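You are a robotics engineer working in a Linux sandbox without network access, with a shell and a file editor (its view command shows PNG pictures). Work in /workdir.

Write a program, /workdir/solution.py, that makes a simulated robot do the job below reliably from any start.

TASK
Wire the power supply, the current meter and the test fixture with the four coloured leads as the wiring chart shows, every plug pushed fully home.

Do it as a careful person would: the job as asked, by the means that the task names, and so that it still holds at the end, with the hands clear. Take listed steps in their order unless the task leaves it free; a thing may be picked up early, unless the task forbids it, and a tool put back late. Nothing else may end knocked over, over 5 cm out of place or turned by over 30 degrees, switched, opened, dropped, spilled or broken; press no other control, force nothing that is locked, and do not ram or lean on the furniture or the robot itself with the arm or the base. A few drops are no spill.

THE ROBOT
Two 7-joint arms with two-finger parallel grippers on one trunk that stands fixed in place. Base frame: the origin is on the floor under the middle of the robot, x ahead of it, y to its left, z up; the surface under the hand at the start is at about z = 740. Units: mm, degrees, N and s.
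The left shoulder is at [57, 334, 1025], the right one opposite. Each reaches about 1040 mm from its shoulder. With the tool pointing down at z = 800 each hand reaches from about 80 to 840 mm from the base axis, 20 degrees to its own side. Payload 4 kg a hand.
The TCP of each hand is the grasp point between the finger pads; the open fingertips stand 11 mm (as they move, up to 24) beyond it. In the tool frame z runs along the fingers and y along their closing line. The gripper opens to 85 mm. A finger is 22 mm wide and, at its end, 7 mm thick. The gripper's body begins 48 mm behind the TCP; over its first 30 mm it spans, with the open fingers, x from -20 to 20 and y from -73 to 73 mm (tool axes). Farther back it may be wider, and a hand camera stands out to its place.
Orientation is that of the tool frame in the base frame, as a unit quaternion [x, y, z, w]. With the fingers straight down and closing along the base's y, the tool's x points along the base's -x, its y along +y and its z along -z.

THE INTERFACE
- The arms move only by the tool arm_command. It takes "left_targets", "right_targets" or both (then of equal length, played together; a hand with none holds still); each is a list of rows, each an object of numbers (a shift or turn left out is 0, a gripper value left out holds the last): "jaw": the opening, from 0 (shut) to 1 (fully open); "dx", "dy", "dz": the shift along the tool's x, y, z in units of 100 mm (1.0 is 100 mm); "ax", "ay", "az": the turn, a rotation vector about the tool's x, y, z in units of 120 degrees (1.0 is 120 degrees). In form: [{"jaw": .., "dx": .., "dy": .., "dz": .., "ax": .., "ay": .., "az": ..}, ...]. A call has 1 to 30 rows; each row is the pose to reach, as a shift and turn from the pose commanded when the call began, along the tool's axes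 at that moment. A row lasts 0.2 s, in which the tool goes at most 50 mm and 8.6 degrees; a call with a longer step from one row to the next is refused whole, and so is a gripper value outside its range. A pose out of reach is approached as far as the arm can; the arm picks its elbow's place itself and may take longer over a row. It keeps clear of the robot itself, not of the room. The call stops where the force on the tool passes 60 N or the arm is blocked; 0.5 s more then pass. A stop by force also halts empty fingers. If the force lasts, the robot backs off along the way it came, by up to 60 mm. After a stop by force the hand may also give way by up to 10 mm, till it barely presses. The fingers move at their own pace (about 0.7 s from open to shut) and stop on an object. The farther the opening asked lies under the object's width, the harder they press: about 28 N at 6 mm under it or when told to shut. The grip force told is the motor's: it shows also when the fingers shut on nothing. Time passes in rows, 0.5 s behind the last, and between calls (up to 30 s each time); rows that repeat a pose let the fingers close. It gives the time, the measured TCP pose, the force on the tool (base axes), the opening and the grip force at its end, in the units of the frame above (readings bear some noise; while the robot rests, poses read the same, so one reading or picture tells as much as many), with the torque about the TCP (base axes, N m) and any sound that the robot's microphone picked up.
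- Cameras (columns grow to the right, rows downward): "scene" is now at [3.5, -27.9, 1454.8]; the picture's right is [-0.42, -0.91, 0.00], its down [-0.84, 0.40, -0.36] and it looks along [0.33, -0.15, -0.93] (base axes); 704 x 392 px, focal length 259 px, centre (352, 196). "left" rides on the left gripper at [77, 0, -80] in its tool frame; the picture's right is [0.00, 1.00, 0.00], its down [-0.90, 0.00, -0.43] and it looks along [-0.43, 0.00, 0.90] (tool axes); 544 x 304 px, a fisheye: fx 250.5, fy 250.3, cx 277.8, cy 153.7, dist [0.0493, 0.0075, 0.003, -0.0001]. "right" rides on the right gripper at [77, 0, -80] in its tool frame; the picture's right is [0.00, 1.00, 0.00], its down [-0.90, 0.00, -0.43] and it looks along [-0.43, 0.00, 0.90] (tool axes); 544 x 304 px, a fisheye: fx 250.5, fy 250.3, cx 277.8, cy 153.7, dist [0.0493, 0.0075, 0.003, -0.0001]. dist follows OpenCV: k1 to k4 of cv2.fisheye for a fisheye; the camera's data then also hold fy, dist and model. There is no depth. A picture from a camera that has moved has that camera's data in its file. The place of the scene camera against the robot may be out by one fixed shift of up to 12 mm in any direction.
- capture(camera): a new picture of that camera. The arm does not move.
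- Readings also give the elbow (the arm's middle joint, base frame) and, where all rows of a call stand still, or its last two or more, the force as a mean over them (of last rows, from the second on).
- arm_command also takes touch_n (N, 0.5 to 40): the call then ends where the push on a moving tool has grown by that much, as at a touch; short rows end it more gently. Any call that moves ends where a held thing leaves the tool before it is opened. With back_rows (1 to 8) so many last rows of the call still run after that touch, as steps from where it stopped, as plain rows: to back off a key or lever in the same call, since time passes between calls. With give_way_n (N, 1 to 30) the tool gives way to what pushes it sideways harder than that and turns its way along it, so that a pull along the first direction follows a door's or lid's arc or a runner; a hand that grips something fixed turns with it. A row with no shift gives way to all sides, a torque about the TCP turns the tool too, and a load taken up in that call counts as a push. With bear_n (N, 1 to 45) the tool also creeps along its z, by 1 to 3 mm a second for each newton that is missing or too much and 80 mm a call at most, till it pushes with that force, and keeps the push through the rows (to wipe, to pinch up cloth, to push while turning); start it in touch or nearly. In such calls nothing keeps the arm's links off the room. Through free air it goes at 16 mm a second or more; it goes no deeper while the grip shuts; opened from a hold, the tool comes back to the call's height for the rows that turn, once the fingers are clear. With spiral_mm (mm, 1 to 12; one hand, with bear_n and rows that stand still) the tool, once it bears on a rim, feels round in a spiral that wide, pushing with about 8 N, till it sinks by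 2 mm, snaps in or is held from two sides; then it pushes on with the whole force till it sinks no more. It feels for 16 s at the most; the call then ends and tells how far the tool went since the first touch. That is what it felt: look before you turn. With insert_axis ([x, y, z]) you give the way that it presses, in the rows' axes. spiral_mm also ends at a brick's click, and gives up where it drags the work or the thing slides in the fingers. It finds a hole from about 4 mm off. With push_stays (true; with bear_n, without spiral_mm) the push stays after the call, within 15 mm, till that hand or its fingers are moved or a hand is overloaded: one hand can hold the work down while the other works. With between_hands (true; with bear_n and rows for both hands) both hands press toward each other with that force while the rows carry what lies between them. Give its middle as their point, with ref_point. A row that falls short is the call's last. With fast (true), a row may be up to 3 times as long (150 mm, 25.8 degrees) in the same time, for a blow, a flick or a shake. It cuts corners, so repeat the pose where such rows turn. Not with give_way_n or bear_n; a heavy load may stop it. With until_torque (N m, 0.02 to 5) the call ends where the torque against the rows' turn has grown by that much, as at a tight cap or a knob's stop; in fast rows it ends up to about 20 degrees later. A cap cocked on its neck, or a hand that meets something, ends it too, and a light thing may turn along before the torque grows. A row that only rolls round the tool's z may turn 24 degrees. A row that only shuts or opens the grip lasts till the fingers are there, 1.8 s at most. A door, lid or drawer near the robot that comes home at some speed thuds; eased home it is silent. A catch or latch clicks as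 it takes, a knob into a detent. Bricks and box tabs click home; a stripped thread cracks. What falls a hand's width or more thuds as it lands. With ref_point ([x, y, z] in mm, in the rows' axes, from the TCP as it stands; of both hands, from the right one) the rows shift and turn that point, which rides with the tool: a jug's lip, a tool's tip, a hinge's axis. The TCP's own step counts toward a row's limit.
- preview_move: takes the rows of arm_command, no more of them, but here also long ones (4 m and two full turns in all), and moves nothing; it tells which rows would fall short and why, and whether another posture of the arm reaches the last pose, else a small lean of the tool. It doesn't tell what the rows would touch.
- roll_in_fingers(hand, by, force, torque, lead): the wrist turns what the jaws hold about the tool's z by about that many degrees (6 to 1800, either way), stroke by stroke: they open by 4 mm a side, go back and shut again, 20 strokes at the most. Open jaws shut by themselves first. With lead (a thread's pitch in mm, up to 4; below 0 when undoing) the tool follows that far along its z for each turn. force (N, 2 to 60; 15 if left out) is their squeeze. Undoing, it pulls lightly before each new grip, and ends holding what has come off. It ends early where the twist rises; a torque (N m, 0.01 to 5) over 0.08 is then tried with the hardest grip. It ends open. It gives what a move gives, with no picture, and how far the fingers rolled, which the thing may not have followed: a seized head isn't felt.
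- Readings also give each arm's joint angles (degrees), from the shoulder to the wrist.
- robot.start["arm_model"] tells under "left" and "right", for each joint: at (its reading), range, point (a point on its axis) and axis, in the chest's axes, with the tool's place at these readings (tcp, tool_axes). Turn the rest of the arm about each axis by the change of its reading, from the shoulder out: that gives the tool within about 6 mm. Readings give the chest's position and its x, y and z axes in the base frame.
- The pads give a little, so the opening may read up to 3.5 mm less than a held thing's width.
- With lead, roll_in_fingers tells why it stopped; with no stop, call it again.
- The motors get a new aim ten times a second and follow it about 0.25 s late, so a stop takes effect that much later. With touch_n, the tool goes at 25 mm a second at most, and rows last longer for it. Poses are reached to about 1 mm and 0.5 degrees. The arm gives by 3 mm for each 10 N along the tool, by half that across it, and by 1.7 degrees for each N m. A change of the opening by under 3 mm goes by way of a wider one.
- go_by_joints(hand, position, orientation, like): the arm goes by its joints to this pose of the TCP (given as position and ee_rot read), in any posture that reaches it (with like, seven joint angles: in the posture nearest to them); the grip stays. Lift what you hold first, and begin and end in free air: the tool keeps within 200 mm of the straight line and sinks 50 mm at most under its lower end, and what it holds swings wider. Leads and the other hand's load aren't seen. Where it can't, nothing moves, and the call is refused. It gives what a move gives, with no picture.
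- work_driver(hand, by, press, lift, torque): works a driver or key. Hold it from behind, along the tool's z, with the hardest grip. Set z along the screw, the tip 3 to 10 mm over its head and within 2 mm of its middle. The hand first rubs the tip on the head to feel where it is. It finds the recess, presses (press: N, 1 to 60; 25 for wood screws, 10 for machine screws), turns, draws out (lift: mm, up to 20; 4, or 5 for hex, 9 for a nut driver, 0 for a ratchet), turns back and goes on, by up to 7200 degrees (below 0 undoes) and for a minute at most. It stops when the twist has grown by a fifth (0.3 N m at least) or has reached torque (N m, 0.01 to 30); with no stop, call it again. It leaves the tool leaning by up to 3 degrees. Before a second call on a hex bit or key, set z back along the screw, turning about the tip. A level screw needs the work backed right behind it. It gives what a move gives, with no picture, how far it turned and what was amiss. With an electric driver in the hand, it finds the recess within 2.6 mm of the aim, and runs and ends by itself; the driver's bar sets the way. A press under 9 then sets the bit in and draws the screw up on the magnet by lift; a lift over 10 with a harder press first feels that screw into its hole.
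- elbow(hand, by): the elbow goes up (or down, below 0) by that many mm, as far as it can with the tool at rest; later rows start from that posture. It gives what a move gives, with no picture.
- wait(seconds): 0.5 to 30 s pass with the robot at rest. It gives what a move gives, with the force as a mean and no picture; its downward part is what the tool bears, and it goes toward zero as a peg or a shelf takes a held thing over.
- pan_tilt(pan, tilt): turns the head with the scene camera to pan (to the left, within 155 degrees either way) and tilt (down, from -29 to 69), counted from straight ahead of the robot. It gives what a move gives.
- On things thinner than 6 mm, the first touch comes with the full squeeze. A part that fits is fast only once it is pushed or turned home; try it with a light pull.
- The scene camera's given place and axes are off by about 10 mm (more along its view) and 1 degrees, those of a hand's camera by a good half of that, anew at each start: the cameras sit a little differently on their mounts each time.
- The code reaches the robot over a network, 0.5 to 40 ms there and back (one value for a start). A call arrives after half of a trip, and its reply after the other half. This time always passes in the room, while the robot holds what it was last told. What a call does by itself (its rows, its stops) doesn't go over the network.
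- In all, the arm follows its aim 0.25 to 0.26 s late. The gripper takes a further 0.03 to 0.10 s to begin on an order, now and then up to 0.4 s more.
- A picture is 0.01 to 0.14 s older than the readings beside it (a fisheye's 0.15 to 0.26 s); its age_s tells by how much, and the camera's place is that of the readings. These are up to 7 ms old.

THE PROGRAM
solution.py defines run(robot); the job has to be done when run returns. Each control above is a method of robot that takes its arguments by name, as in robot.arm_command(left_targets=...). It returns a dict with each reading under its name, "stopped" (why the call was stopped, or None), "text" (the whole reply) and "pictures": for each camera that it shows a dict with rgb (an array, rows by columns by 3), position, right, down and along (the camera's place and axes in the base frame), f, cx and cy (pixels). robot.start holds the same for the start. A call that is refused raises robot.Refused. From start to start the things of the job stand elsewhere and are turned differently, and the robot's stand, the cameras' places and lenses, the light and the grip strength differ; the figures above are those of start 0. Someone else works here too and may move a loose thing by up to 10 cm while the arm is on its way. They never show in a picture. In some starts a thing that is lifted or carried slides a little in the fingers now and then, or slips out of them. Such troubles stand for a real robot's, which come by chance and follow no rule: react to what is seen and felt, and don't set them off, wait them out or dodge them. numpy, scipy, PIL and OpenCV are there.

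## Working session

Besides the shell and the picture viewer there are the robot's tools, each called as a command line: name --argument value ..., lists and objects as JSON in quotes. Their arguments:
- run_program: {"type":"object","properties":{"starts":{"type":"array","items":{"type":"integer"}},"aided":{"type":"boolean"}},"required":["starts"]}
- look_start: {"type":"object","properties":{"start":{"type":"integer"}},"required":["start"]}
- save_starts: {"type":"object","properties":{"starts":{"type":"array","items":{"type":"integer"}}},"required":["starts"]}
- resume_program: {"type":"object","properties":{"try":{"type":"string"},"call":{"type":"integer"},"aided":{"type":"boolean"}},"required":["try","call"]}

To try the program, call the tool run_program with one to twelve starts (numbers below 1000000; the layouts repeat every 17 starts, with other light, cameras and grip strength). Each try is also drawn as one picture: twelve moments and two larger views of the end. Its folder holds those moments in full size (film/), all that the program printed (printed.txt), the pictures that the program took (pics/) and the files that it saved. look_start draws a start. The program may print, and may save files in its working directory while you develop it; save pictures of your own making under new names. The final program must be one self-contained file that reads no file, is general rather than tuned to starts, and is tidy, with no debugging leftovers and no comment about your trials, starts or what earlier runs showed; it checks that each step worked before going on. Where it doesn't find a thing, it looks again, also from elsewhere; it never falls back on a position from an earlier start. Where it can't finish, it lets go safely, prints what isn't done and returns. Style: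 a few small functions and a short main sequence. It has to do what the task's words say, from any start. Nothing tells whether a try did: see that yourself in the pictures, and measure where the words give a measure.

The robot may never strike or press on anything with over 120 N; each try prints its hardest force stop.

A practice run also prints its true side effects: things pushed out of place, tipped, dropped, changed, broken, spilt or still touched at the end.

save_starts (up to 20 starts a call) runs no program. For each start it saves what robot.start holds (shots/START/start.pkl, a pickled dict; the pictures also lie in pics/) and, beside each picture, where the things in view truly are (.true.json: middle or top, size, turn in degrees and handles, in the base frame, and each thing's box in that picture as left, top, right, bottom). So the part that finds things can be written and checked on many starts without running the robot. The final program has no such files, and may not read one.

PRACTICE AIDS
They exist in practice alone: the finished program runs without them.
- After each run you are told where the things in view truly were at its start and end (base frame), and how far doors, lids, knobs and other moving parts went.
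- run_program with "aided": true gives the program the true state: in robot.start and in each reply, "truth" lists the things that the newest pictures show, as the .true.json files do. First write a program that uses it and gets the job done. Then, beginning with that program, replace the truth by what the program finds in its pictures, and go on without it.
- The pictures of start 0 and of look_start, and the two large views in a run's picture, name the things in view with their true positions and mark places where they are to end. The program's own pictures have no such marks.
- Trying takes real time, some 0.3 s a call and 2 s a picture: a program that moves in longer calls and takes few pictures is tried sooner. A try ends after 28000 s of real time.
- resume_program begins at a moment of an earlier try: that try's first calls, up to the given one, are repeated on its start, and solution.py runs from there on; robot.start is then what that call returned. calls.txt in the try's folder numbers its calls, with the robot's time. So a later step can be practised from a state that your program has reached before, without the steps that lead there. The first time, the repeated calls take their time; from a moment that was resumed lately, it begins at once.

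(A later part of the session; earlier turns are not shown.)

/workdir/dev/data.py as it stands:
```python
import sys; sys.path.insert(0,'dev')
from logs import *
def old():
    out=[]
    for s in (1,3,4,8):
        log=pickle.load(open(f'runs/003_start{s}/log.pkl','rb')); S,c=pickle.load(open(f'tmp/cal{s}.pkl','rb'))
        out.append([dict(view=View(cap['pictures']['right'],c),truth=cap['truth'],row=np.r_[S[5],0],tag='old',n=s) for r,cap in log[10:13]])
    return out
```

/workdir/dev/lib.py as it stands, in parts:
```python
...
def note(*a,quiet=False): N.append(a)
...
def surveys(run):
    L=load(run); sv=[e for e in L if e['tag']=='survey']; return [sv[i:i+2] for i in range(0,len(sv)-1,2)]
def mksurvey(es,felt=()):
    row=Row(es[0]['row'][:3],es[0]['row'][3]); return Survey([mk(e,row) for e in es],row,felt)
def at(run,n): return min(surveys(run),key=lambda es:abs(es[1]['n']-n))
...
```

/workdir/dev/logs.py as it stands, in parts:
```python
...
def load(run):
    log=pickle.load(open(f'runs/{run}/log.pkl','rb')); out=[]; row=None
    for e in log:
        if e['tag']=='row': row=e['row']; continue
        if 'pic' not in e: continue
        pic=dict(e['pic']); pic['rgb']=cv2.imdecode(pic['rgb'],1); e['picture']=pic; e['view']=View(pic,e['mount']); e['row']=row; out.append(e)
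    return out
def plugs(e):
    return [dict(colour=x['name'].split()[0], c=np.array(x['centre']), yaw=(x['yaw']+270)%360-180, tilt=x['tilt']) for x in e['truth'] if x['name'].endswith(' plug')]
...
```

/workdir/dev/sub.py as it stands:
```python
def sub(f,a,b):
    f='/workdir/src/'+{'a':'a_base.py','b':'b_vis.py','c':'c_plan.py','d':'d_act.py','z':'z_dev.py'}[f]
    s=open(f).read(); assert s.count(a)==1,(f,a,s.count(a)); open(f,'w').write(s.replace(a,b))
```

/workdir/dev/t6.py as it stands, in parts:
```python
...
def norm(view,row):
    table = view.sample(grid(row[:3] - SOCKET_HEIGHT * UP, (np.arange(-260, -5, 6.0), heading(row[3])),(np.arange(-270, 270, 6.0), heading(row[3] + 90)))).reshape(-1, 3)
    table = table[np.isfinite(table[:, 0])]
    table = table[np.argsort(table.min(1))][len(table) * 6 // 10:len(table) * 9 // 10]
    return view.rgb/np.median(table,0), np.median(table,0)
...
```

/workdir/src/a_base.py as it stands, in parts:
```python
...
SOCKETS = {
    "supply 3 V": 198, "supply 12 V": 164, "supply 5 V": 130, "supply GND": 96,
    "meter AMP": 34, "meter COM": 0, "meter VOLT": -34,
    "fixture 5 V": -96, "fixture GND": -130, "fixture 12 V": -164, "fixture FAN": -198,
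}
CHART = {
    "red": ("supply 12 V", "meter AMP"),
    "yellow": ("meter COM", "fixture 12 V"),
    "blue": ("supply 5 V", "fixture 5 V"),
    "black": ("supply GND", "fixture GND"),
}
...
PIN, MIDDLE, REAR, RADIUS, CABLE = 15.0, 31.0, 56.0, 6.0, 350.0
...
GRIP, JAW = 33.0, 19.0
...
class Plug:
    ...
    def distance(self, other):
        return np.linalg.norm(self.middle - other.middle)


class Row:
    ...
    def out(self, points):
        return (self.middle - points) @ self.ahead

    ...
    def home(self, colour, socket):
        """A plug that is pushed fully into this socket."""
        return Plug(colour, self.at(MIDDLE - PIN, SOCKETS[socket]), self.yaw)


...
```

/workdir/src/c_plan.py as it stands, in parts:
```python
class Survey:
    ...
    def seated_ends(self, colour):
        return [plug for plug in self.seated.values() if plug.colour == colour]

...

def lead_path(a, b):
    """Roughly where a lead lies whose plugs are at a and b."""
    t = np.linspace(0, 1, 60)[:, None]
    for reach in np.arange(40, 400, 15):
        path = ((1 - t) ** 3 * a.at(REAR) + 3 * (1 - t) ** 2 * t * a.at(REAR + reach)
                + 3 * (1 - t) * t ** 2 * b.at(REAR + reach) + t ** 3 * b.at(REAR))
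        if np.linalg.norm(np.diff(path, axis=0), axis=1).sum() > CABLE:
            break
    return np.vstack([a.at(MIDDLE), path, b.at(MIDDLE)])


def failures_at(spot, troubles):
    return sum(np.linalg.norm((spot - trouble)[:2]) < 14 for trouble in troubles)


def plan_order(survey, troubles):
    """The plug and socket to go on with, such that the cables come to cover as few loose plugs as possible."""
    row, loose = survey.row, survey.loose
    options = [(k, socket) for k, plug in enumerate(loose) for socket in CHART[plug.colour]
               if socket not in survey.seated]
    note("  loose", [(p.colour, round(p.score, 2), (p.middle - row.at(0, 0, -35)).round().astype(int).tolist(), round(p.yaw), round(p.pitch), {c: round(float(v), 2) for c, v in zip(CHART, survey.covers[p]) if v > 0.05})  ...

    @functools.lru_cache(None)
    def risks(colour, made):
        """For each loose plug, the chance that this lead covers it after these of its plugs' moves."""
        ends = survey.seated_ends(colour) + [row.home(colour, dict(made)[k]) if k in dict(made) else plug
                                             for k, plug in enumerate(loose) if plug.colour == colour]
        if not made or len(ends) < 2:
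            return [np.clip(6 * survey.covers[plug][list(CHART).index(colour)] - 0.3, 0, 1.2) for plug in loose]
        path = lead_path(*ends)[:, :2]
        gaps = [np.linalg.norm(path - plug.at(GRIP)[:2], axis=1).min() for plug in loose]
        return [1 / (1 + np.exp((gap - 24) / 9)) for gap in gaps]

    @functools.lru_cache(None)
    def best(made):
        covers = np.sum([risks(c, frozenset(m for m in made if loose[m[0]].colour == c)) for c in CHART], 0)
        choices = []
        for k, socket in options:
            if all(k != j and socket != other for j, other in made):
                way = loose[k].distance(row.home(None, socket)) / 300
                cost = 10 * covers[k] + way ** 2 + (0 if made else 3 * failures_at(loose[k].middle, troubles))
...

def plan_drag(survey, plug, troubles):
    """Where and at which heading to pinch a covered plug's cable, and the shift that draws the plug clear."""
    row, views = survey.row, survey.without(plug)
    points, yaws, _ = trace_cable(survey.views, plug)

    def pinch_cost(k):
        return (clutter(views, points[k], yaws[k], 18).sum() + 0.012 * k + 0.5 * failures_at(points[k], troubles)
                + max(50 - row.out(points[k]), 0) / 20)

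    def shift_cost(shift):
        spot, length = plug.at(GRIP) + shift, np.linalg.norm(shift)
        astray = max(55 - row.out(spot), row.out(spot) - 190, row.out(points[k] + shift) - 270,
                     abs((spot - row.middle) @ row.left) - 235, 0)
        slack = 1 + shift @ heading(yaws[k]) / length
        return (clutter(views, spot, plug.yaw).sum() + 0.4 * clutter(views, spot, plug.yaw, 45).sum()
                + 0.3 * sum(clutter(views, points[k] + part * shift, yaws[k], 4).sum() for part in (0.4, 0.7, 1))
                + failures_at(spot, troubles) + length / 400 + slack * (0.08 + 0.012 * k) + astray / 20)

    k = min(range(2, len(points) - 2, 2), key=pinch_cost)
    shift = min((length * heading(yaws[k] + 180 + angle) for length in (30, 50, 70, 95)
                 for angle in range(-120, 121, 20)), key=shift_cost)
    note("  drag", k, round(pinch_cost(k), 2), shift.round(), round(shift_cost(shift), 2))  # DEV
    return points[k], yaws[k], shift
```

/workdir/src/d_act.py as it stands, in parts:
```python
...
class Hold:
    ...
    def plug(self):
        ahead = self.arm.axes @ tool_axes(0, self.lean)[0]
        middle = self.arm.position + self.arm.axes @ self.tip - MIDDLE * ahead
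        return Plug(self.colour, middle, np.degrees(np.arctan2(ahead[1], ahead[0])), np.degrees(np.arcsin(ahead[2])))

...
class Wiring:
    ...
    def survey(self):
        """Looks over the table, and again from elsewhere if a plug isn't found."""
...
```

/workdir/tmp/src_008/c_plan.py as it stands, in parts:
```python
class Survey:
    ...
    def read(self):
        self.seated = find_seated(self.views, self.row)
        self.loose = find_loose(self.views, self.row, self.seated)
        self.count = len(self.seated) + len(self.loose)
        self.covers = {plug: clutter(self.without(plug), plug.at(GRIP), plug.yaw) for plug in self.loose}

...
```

View /workdir/tmp/b.png

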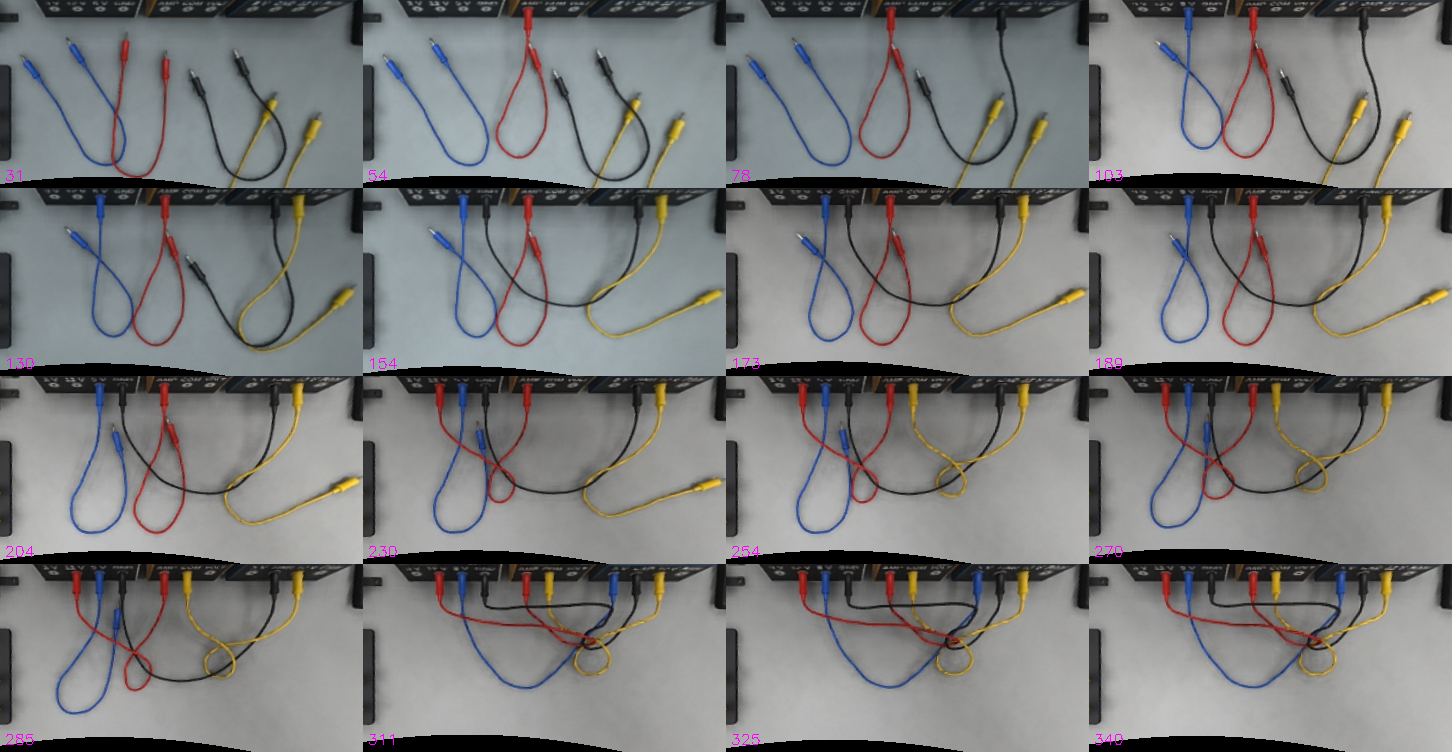

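View /workdir/tmp/a.png

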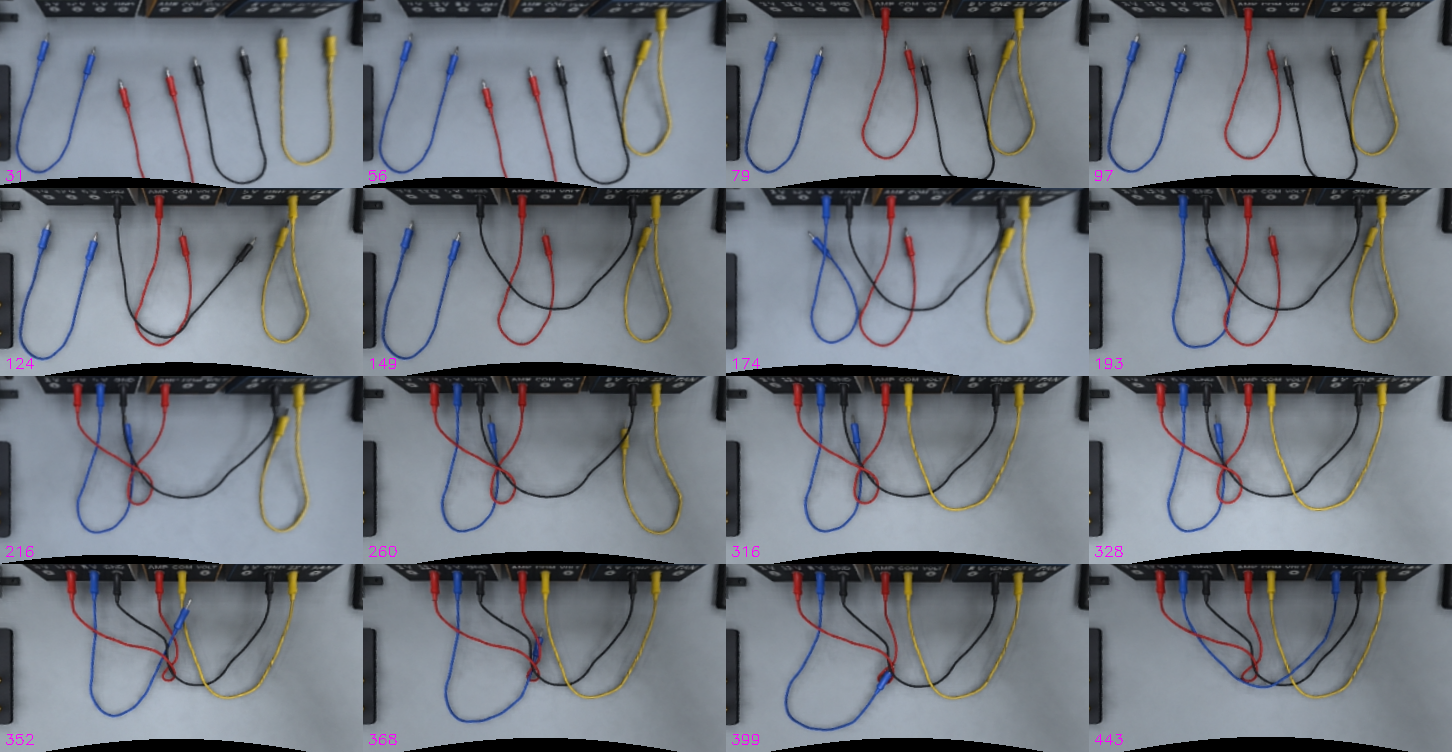

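```bash
cd /workdir && python3 - <<'E'
import re,os,numpy as np
from scipy.stats import theilslopes,siegelslopes
C=[];B=[]
for run in sorted(os.listdir('runs')):
    if run[:3] not in('008','009'): continue
    G=[eval(l[7:]) for l in open(f'runs/{run}/all.txt') if l.startswith('  gaps')]
    G=[g for g in G if len(g)>=7]
    for g in G[-2:]:
        x=np.array(list(g)); y=np.array(list(g.values())); s=siegelslopes(y,x); r=y-s[0]*x-s[1]
        for a,b in zip(x,r): (B if a in(96,-130) else C).append(b)
        if r.max()>.6: print(run,len(g),{int(a):round(float(b),1) for a,b in zip(x,r) if b>.6},round(s[0]*164,1),round(s[1],1))
for A in (C,B): print(len(A),np.percentile(A,[1,10,50,90,97]).round(2))
E
python3 dev/brief.py 009_start29 009_start33 009_start34 009_start36 009_start38 009_start39 | grep -E "==|FAIL|!|\['|missing|BLOCK" | cut -c1-200
```

```text
008_start23 7 {34: 1.3} -0.7 -0.4
008_start23 8 {34: 1.4} -0.6 -0.4
009_start30 8 {34: 1.5, 96: 2.2} -0.3 -0.4
009_start30 8 {34: 1.3} 0.0 -0.3
009_start36 8 {34: 0.8, 96: 2.0} 0.2 -0.6
009_start36 8 {34: 1.0} 0.3 -0.3
009_start37 7 {96: 1.3} -0.4 -0.8
009_start37 8 {96: 1.9} -0.4 -1.0
009_start38 7 {-130: 0.7} -0.7 -0.5
258 [-0.64 -0.25  0.    0.24  0.49]
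87 [-0.83 -0.42 -0.02  0.29  1.57]
== 009_start29
c131 t=192 n4 clyel1.1,bla1.9, black [ -83 -105 -29] 43 supply GND drag 8 0.45 [-45.  21.   0.] 0.28 BLOCK[ 0.8 -0.4 -0.4] [0.  0.4 0.2] True w3.1 FAILED
c172 t=262 n5 clyel1.2,bla1.7, black [-83 -93 -31] 46 supply GND drag 20 1.17 [-46.  20.   0.] 0.28 w0.1 FAILED
== 009_start33
c206 t=319 n7 clyel0.4, yellow [ -64 -184 -30] -45 meter COM drag 10 0.12 [-27.  42.   0.] 0.18 w2.9 FAILED
c223 t=345 n7 clyel0.9, yellow [ -62 -133 -31] -25 meter COM drag 2 0.02 [-30.   3.   0.] 0.1 w3.2 FAILED
c240 t=368 n7 clyel0.7, yellow [ -68 -124 -30] -14 meter COM drag 4 0.05 [-49.  12.   0.] 0.12 w3.2 FAILED
== 009_start34
c31 t=54 n0 cl yellow [-110 -86 -31] 37 fixture 12 V h0.99 w12.2 H0.81/6.0/-12 put down 35 -204 FAILED
c198 t=310 n6 clbla3.5, yellow [ -57 -229 -27] -56 meter COM h0.98 w12.3 H0.91/3.7/-9 e5.0 o-0.4,2.2 p10.2! put down 35 0 FAILED
== 009_start36
c148 t=234 n5 clred0.3,blu3.5, blue [-67 128 -29] 36 fixture 5 V drag 4 0.05 [-49. -12.   0.] 0.2 w2.9 FAILED
c163 t=258 n5 clred0.4,blu0.3, red [-63 15 -28] 23 supply 12 V drag 2 0.02 [-27. -13.   0.] 0.08 w2.5 FAILED
c223 t=348 n7 clblu1.2, blue [-73 96 -30] 10 fixture 5 V drag 14 1.44 [-67.  21.   0.] 0.54 w3.9 FAILED
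c238 t=375 n7 clblu1.2, blue [-77 95 -30] 8 fixture 5 V drag 22 1.05 [-94.  16.   0.] 0.65 w1.0 FAILED
c251 t=396 n7 clblu1.3, blue [-75 95 -30] 8 fixture 5 V h0.93 w12.1 backed 12.1 [0.2 0.4 0.3] # 261 arm_command ['stopped in row 10 (right hand): the arm was blocked; the commanded pose is now the mea
c272 t=426 n7 ['supply GND'] clblu0.4, blue [-68 -17 -29] -25 fixture 5 V drag 14 1.11 [-40.  86.   0.] 0.69 # 276 arm_command ["stopped in row 10 (right hand): the force on the tool changed by as muc
c283 t=445 n7 ['supply GND'] clblu0.5, blue [-68 -17 -29] -25 fixture 5 V drag 2 1.46 [ -8. -49.   0.] 0.39 w2.3 # 290 arm_command ["stopped in row 4 (right hand): the force on the tool changed by as 
c298 t=468 n7 ['supply GND'] clblu0.5, blue [-72 -24 -29] -27 fixture 5 V h0.98 # 303 arm_command ["stopped in row 7 (right hand): the force on the tool changed by as much as was asked; the commanded 
c310 t=484 n7 ['supply GND'] clblu0.5, blue [-71 -24 -30] -27 fixture 5 V drag 22 1.65 [-49.  -9.   0.] 0.4 w3.0 FAILED
c326 t=509 n7 ['supply GND'] clblu2.0, blue [-131 5 -29] -27 fixture 5 V drag 8 0.1 [-49.  10.   0.] 0.14 w2.6 FAILED
c342 t=534 n7 ['supply GND'] clblu0.2, blue [-181 8 -30] -34 fixture 5 V drag 2 0.02 [-7. 29.  0.] 0.1 w2.5 FAILED
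c359 t=560 n7 ['supply GND'] cl blue [-191 33 -30] -40 fixture 5 V h0.98 w12.5 backed 12.5 [-0.2 -0.1  0.1] H0.9/0.5/0 # 374 arm_command ["stopped in row 10 (right hand): the force on the tool changed
c382 t=595 n8 ['supply GND'] cl w12.5 o-0.2,1.4 p16.4! o0.0,0.8 p16.4!
== 009_start38
c54 t=88 n1 clblu0.2, yellow [-112 -173 -29] -14 fixture 12 V h0.98 w12.6 H0.91/1.5/-2 e4.7 o0.2,2.4 p11.0! put down 35 -164 FAILED
c83 t=145 n1 clblu0.2, yellow [ -68 -164 -30] -5 fixture 12 V h0.98 BLOCK[ 0.3  1.  -0.4] [ 0.3 -0.2  1. ] True w11.9 H0.91/1.7/-2 e4.7 o1.4,0.9 p11.4! put down 35 -164 FAILED
c179 t=303 n4 cl yellow [-115 -252 -31] -28 fixture 12 V h0.99 BLOCK[-0.6  0.5 -0.5] [ 1.1  0.4 -0.2] True w12.2 H0.88/0.7/1 e4.8 o0.1,0.3 p15.5S
c246 t=404 n7 clyel1.1, yellow [ -62 -159 -31] -14 meter COM drag 2 0.02 [-48.  14.   0.] 0.12 w10.4 FAILED
c260 t=430 n7 clyel1.1, yellow [ -62 -159 -30] -13 meter COM h0.93 BLOCK[ 1.  -0.6  3.6] [1.4 0.1 2.7] True FAILED
c274 t=447 n7 clyel0.8, yellow [ -59 -156 -30] -15 meter COM drag 8 0.1 [-49.  12.   0.] 0.13 w3.0 FAILED
c289 t=468 n7 clyel0.3, yellow [ -83 -124 -31] 1 meter COM drag 2 0.04 [-48. -14.   0.] 0.13 w10.6 FAILED
c301 t=487 n7 clyel0.2, yellow [ -80 -122 -30] 4 meter COM drag 8 0.1 [-50.  -6.   0.] 0.14 w2.6 FAILED
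c316 t=508 n7 clyel0.8, yellow [-121 -102 -31] 32 meter COM drag 2 0.02 [-25. -16.   0.] 0.08 w10.2 FAILED
c329 t=528 n7 clyel0.9, yellow [-120 -101 -30] 32 meter COM drag 8 0.1 [-30.   2.   0.] 0.12 w3.2 FAILED
== 009_start39
c104 t=164 n3 clred0.3, yellow [ -95 -179 -31] -13 meter COM h0.98 w12.4 # 113 arm_command ['stopped in row 3 (left hand): the held thing left the tool; the commanded pose is now the measured one'] FA
c218 t=343 n7 clyel1.3, yellow [ -68 -173 -30] -39 meter COM drag 6 0.07 [-40.  29.   0.] 0.2 w3.3 FAILED
c234 t=368 n7 clyel0.6, yellow [ -70 -131 -31] -16 meter COM drag 12 0.14 [-70.   7.   0.] 0.24 BLOCK[-1.4  0.5 -0.3] [ 0.4 -1.3  0.6] True w2.9 FAILED
c251 t=400 n7 clyel1.1, yellow [-124 -91 -29] 24 meter COM drag 2 0.02 [-23. -19.   0.] 0.08 w10.7 FAILED
c264 t=420 n7 clyel1.2, yellow [-124 -90 -30] 25 meter COM drag 8 0.1 [-50.  -7.   0.] 0.14 BLOCK[ 0.2 -0.7 -0.5] [-0.3  0.   0.8] True w3.5 FAILED
```

```bash
cd /workdir && cp -r src tmp/src_009 && python3 - <<'E'
exec(open('dev/sub.py').read())
s=open('src/c_plan.py').read(); i=s.index('def lead_path')
s=s[:i]+'''def lead_path(a, b):
    """Roughly where a lead lies whose plugs are at a and b, seen from above."""
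    t = np.linspace(0, 1, 60)[:, None]
    for reach in np.arange(40, 400, 15):
        path = ((1 - t) ** 3 * a.at(REAR) + 3 * (1 - t) ** 2 * t * a.at(REAR + reach)
                + 3 * (1 - t) * t ** 2 * b.at(REAR + reach) + t ** 3 * b.at(REAR))
        if np.linalg.norm(np.diff(path, axis=0), axis=1).sum() > CABLE:
            break
    return np.float32(np.vstack([a.at(np.arange(0, REAR, 8)[:, None]), path, b.at(0)])[:, :2])


def wired_path(row, colour):
    return lead_path(*[row.home(colour, socket) for socket in CHART[colour]])


def enclosed(path, spot):
    """From 0 to 1, how surely a spot lies under a lead or within its bight."""
    return 1 / (1 + np.exp(-(cv2.pointPolygonTest(path, tuple(spot[:2]), True) + 22) / 7))


def beneath(path, spot):
    """From 0 to 1, how surely a lead is in the way of fingers that come down on a spot."""
    return 1 / (1 + np.exp((np.linalg.norm(path - spot[:2], axis=1).min() - 22) / 7))


def failures_at(spot, troubles):
    return sum(np.linalg.norm((spot - trouble)[:2]) < 14 for trouble in troubles)


def plan_order(survey, troubles):
    """The plug and socket to go on with, such that the leads come to lie over as few loose plugs as possible."""
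    row, loose = survey.row, survey.loose
    options = [(k, socket) for k, plug in enumerate(loose) for socket in CHART[plug.colour]
               if socket not in survey.seated]
    note("  loose", [(p.colour, round(p.score, 2), (p.middle - row.at(0, 0, -35)).round().astype(int).tolist(), round(p.yaw), round(p.pitch), {c: round(float(v), 2) for c, v in zip(CHART, survey.covers[p]) if v > 0.05}) for p in loose])  # DEV

    @functools.lru_cache(None)
    def risks(colour, made):
        """For each loose plug, the trouble that this lead gives it after these moves of the lead's plugs."""
        fixed = survey.seated_ends(colour) + [row.home(colour, socket) for _, socket in made]
        free = [plug for k, plug in enumerate(loose) if plug.colour == colour and k not in dict(made)]
        if not made or len(fixed + free) < 2:
            return [np.clip(6 * survey.covers[plug][list(CHART).index(colour)] - 0.3, 0, 1) for plug in loose]
        path = lead_path(*fixed, *free)
        if not free:
            return [2 * enclosed(path, plug.at(GRIP)) for plug in loose]
        return [beneath(path[:40], plug.at(GRIP)) if plug in free
                else beneath(path, plug.at(GRIP)) + 0.4 * enclosed(path, plug.at(GRIP)) for plug in loose]

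    @functools.lru_cache(None)
    def best(made):
        risk = np.sum([risks(c, frozenset(m for m in made if loose[m[0]].colour == c)) for c in CHART], 0)
        choices = []
        for k, socket in options:
            if all(k != j and socket != other for j, other in made):
                way = loose[k].distance(row.home(None, socket)) / 250
                cost = 10 * risk[k] + way ** 2 + (0 if made else failures_at(loose[k].middle, troubles))
                choices.append((cost + best(made | {(k, socket)})[0], k, socket))
        return min(choices, default=(0.0, None, None))

    cost, k, socket = best(frozenset())
    note("  plan", round(cost, 1), k, socket)  # DEV
    plan_order.best = best  # DEV
    return (None, None) if k is None else (loose[k], socket)


'''+s[s.index('def plan_drag'):]
open('src/c_plan.py','w').write(s)
E
cat > dev/t19.py <<'E'
exec(open('dev/lib.py').read())
runs={}
for r in sorted(os.listdir('runs')):
    if r[:3] in('006','007','008','009') and len(surveys(r))>2: runs[int(r.split('start')[1])%17]=r
ims=[]
from multiprocessing import Pool
def job(k):
    s=mksurvey(surveys(runs[k])[0]); s.views=None; return s
if not os.path.exists('tmp/first.pkl'):
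    with Pool(2) as P: pickle.dump(dict(zip(sorted(runs),P.map(job,sorted(runs)))),open('tmp/first.pkl','wb'))
for k,s in pickle.load(open('tmp/first.pkl','rb')).items():
    plan_order(s,[]); made=frozenset(); out=[]; row=s.row
    while True:
        c,j,so=plan_order.best(made)
        if j is None: break
        made|={(j,so)}; p=s.loose[j]; out.append('%s%d>%d:%.1f'%(p.colour[:3],(p.middle-row.middle)@row.left,SOCKETS[so],c-plan_order.best(made)[0]))
    print(k,'%.0f'%plan_order.best(frozenset())[0],' '.join(out))
E
python3 dev/t19.py
```

```text
0 23 yel-85>-164:0.3 blu129>130:0.2 red90>164:1.2 red14>34:0.1 bla-17>96:0.5 bla-86>-130:0.4 yel-148>0:18.0 blu204>-96:2.4
1 26 yel-144>-164:0.1 bla52>-130:0.9 red10>34:0.1 blu125>-96:2.0 red89>164:0.6 blu48>130:20.0 bla-15>96:1.0 yel-211>0:1.1
2 12 bla55>-130:0.9 blu143>130:0.2 red98>164:2.2 red21>34:0.5 bla-20>96:0.5 yel-83>0:5.3 yel-161>-164:0.4 blu218>-96:1.8
3 4 blu148>130:0.1 red90>164:0.5 red14>34:0.2 yel-166>-164:0.0 bla-28>96:0.4 bla-105>-130:0.2 yel-244>0:1.0 blu223>-96:1.8
4 5 red148>34:0.3 blu150>130:0.2 red70>164:1.3 bla-32>96:0.6 bla-101>-130:0.2 yel-167>0:0.8 yel-222>-164:0.3 blu223>-96:1.8
5 5 bla5>-130:0.3 blu128>130:0.1 red81>164:0.5 red3>34:0.2 bla-72>96:0.5 yel-178>0:0.8 yel-254>-164:0.3 blu207>-96:2.3
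6 5 blu130>130:0.1 red81>164:0.4 red3>34:0.1 yel-172>-164:0.0 bla-25>96:0.4 bla-103>-130:0.1 yel-249>0:1.0 blu204>-96:2.6
7 9 yel-160>-164:0.1 blu155>130:0.1 red106>164:5.5 red31>34:0.1 bla-93>-130:0.2 bla-21>96:0.6 yel-230>0:1.0 blu228>-96:1.8
8 28 yel-52>-164:0.2 bla-18>-130:0.2 blu131>130:0.1 red71>164:0.3 red5>34:0.3 bla-96>96:3.7 yel-128>0:20.7 blu209>-96:2.0
9 8 yel-136>-164:0.2 bla34>-130:0.5 blu139>130:0.1 red86>34:1.0 bla-36>96:0.6 yel-69>0:3.4 blu209>-96:1.9 red160>164:0.3
10 11 yel-126>-164:0.1 bla34>-130:0.8 red171>34:0.3 blu132>130:3.5 red94>164:1.9 bla-39>96:0.6 yel-204>0:1.4 blu208>-96:2.0
11 6 yel-148>-164:0.1 bla49>-130:0.8 blu165>130:0.2 red93>164:1.4 red17>34:0.0 bla-21>96:0.6 yel-222>0:0.9 blu242>-96:2.0
12 6 blu130>130:0.1 red88>164:0.9 red10>34:0.0 bla-100>-130:0.3 bla-27>96:0.6 yel-164>0:0.7 yel-242>-164:0.3 blu205>-96:2.5
13 5 blu167>130:0.1 red90>164:1.2 red24>34:0.1 bla-28>96:0.4 bla-99>-130:0.1 yel-144>0:0.8 yel-214>-164:0.5 blu240>-96:1.9
14 5 blu123>130:0.1 red83>164:0.5 red6>34:0.1 yel-157>-164:0.1 bla-25>96:0.4 bla-103>-130:0.1 yel-235>0:1.0 blu201>-96:2.9
16 5 bla30>-130:0.7 blu142>130:0.1 red85>164:0.6 red12>34:0.1 bla-44>96:0.6 yel-174>0:0.8 yel-249>-164:0.3 blu217>-96:1.9
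```

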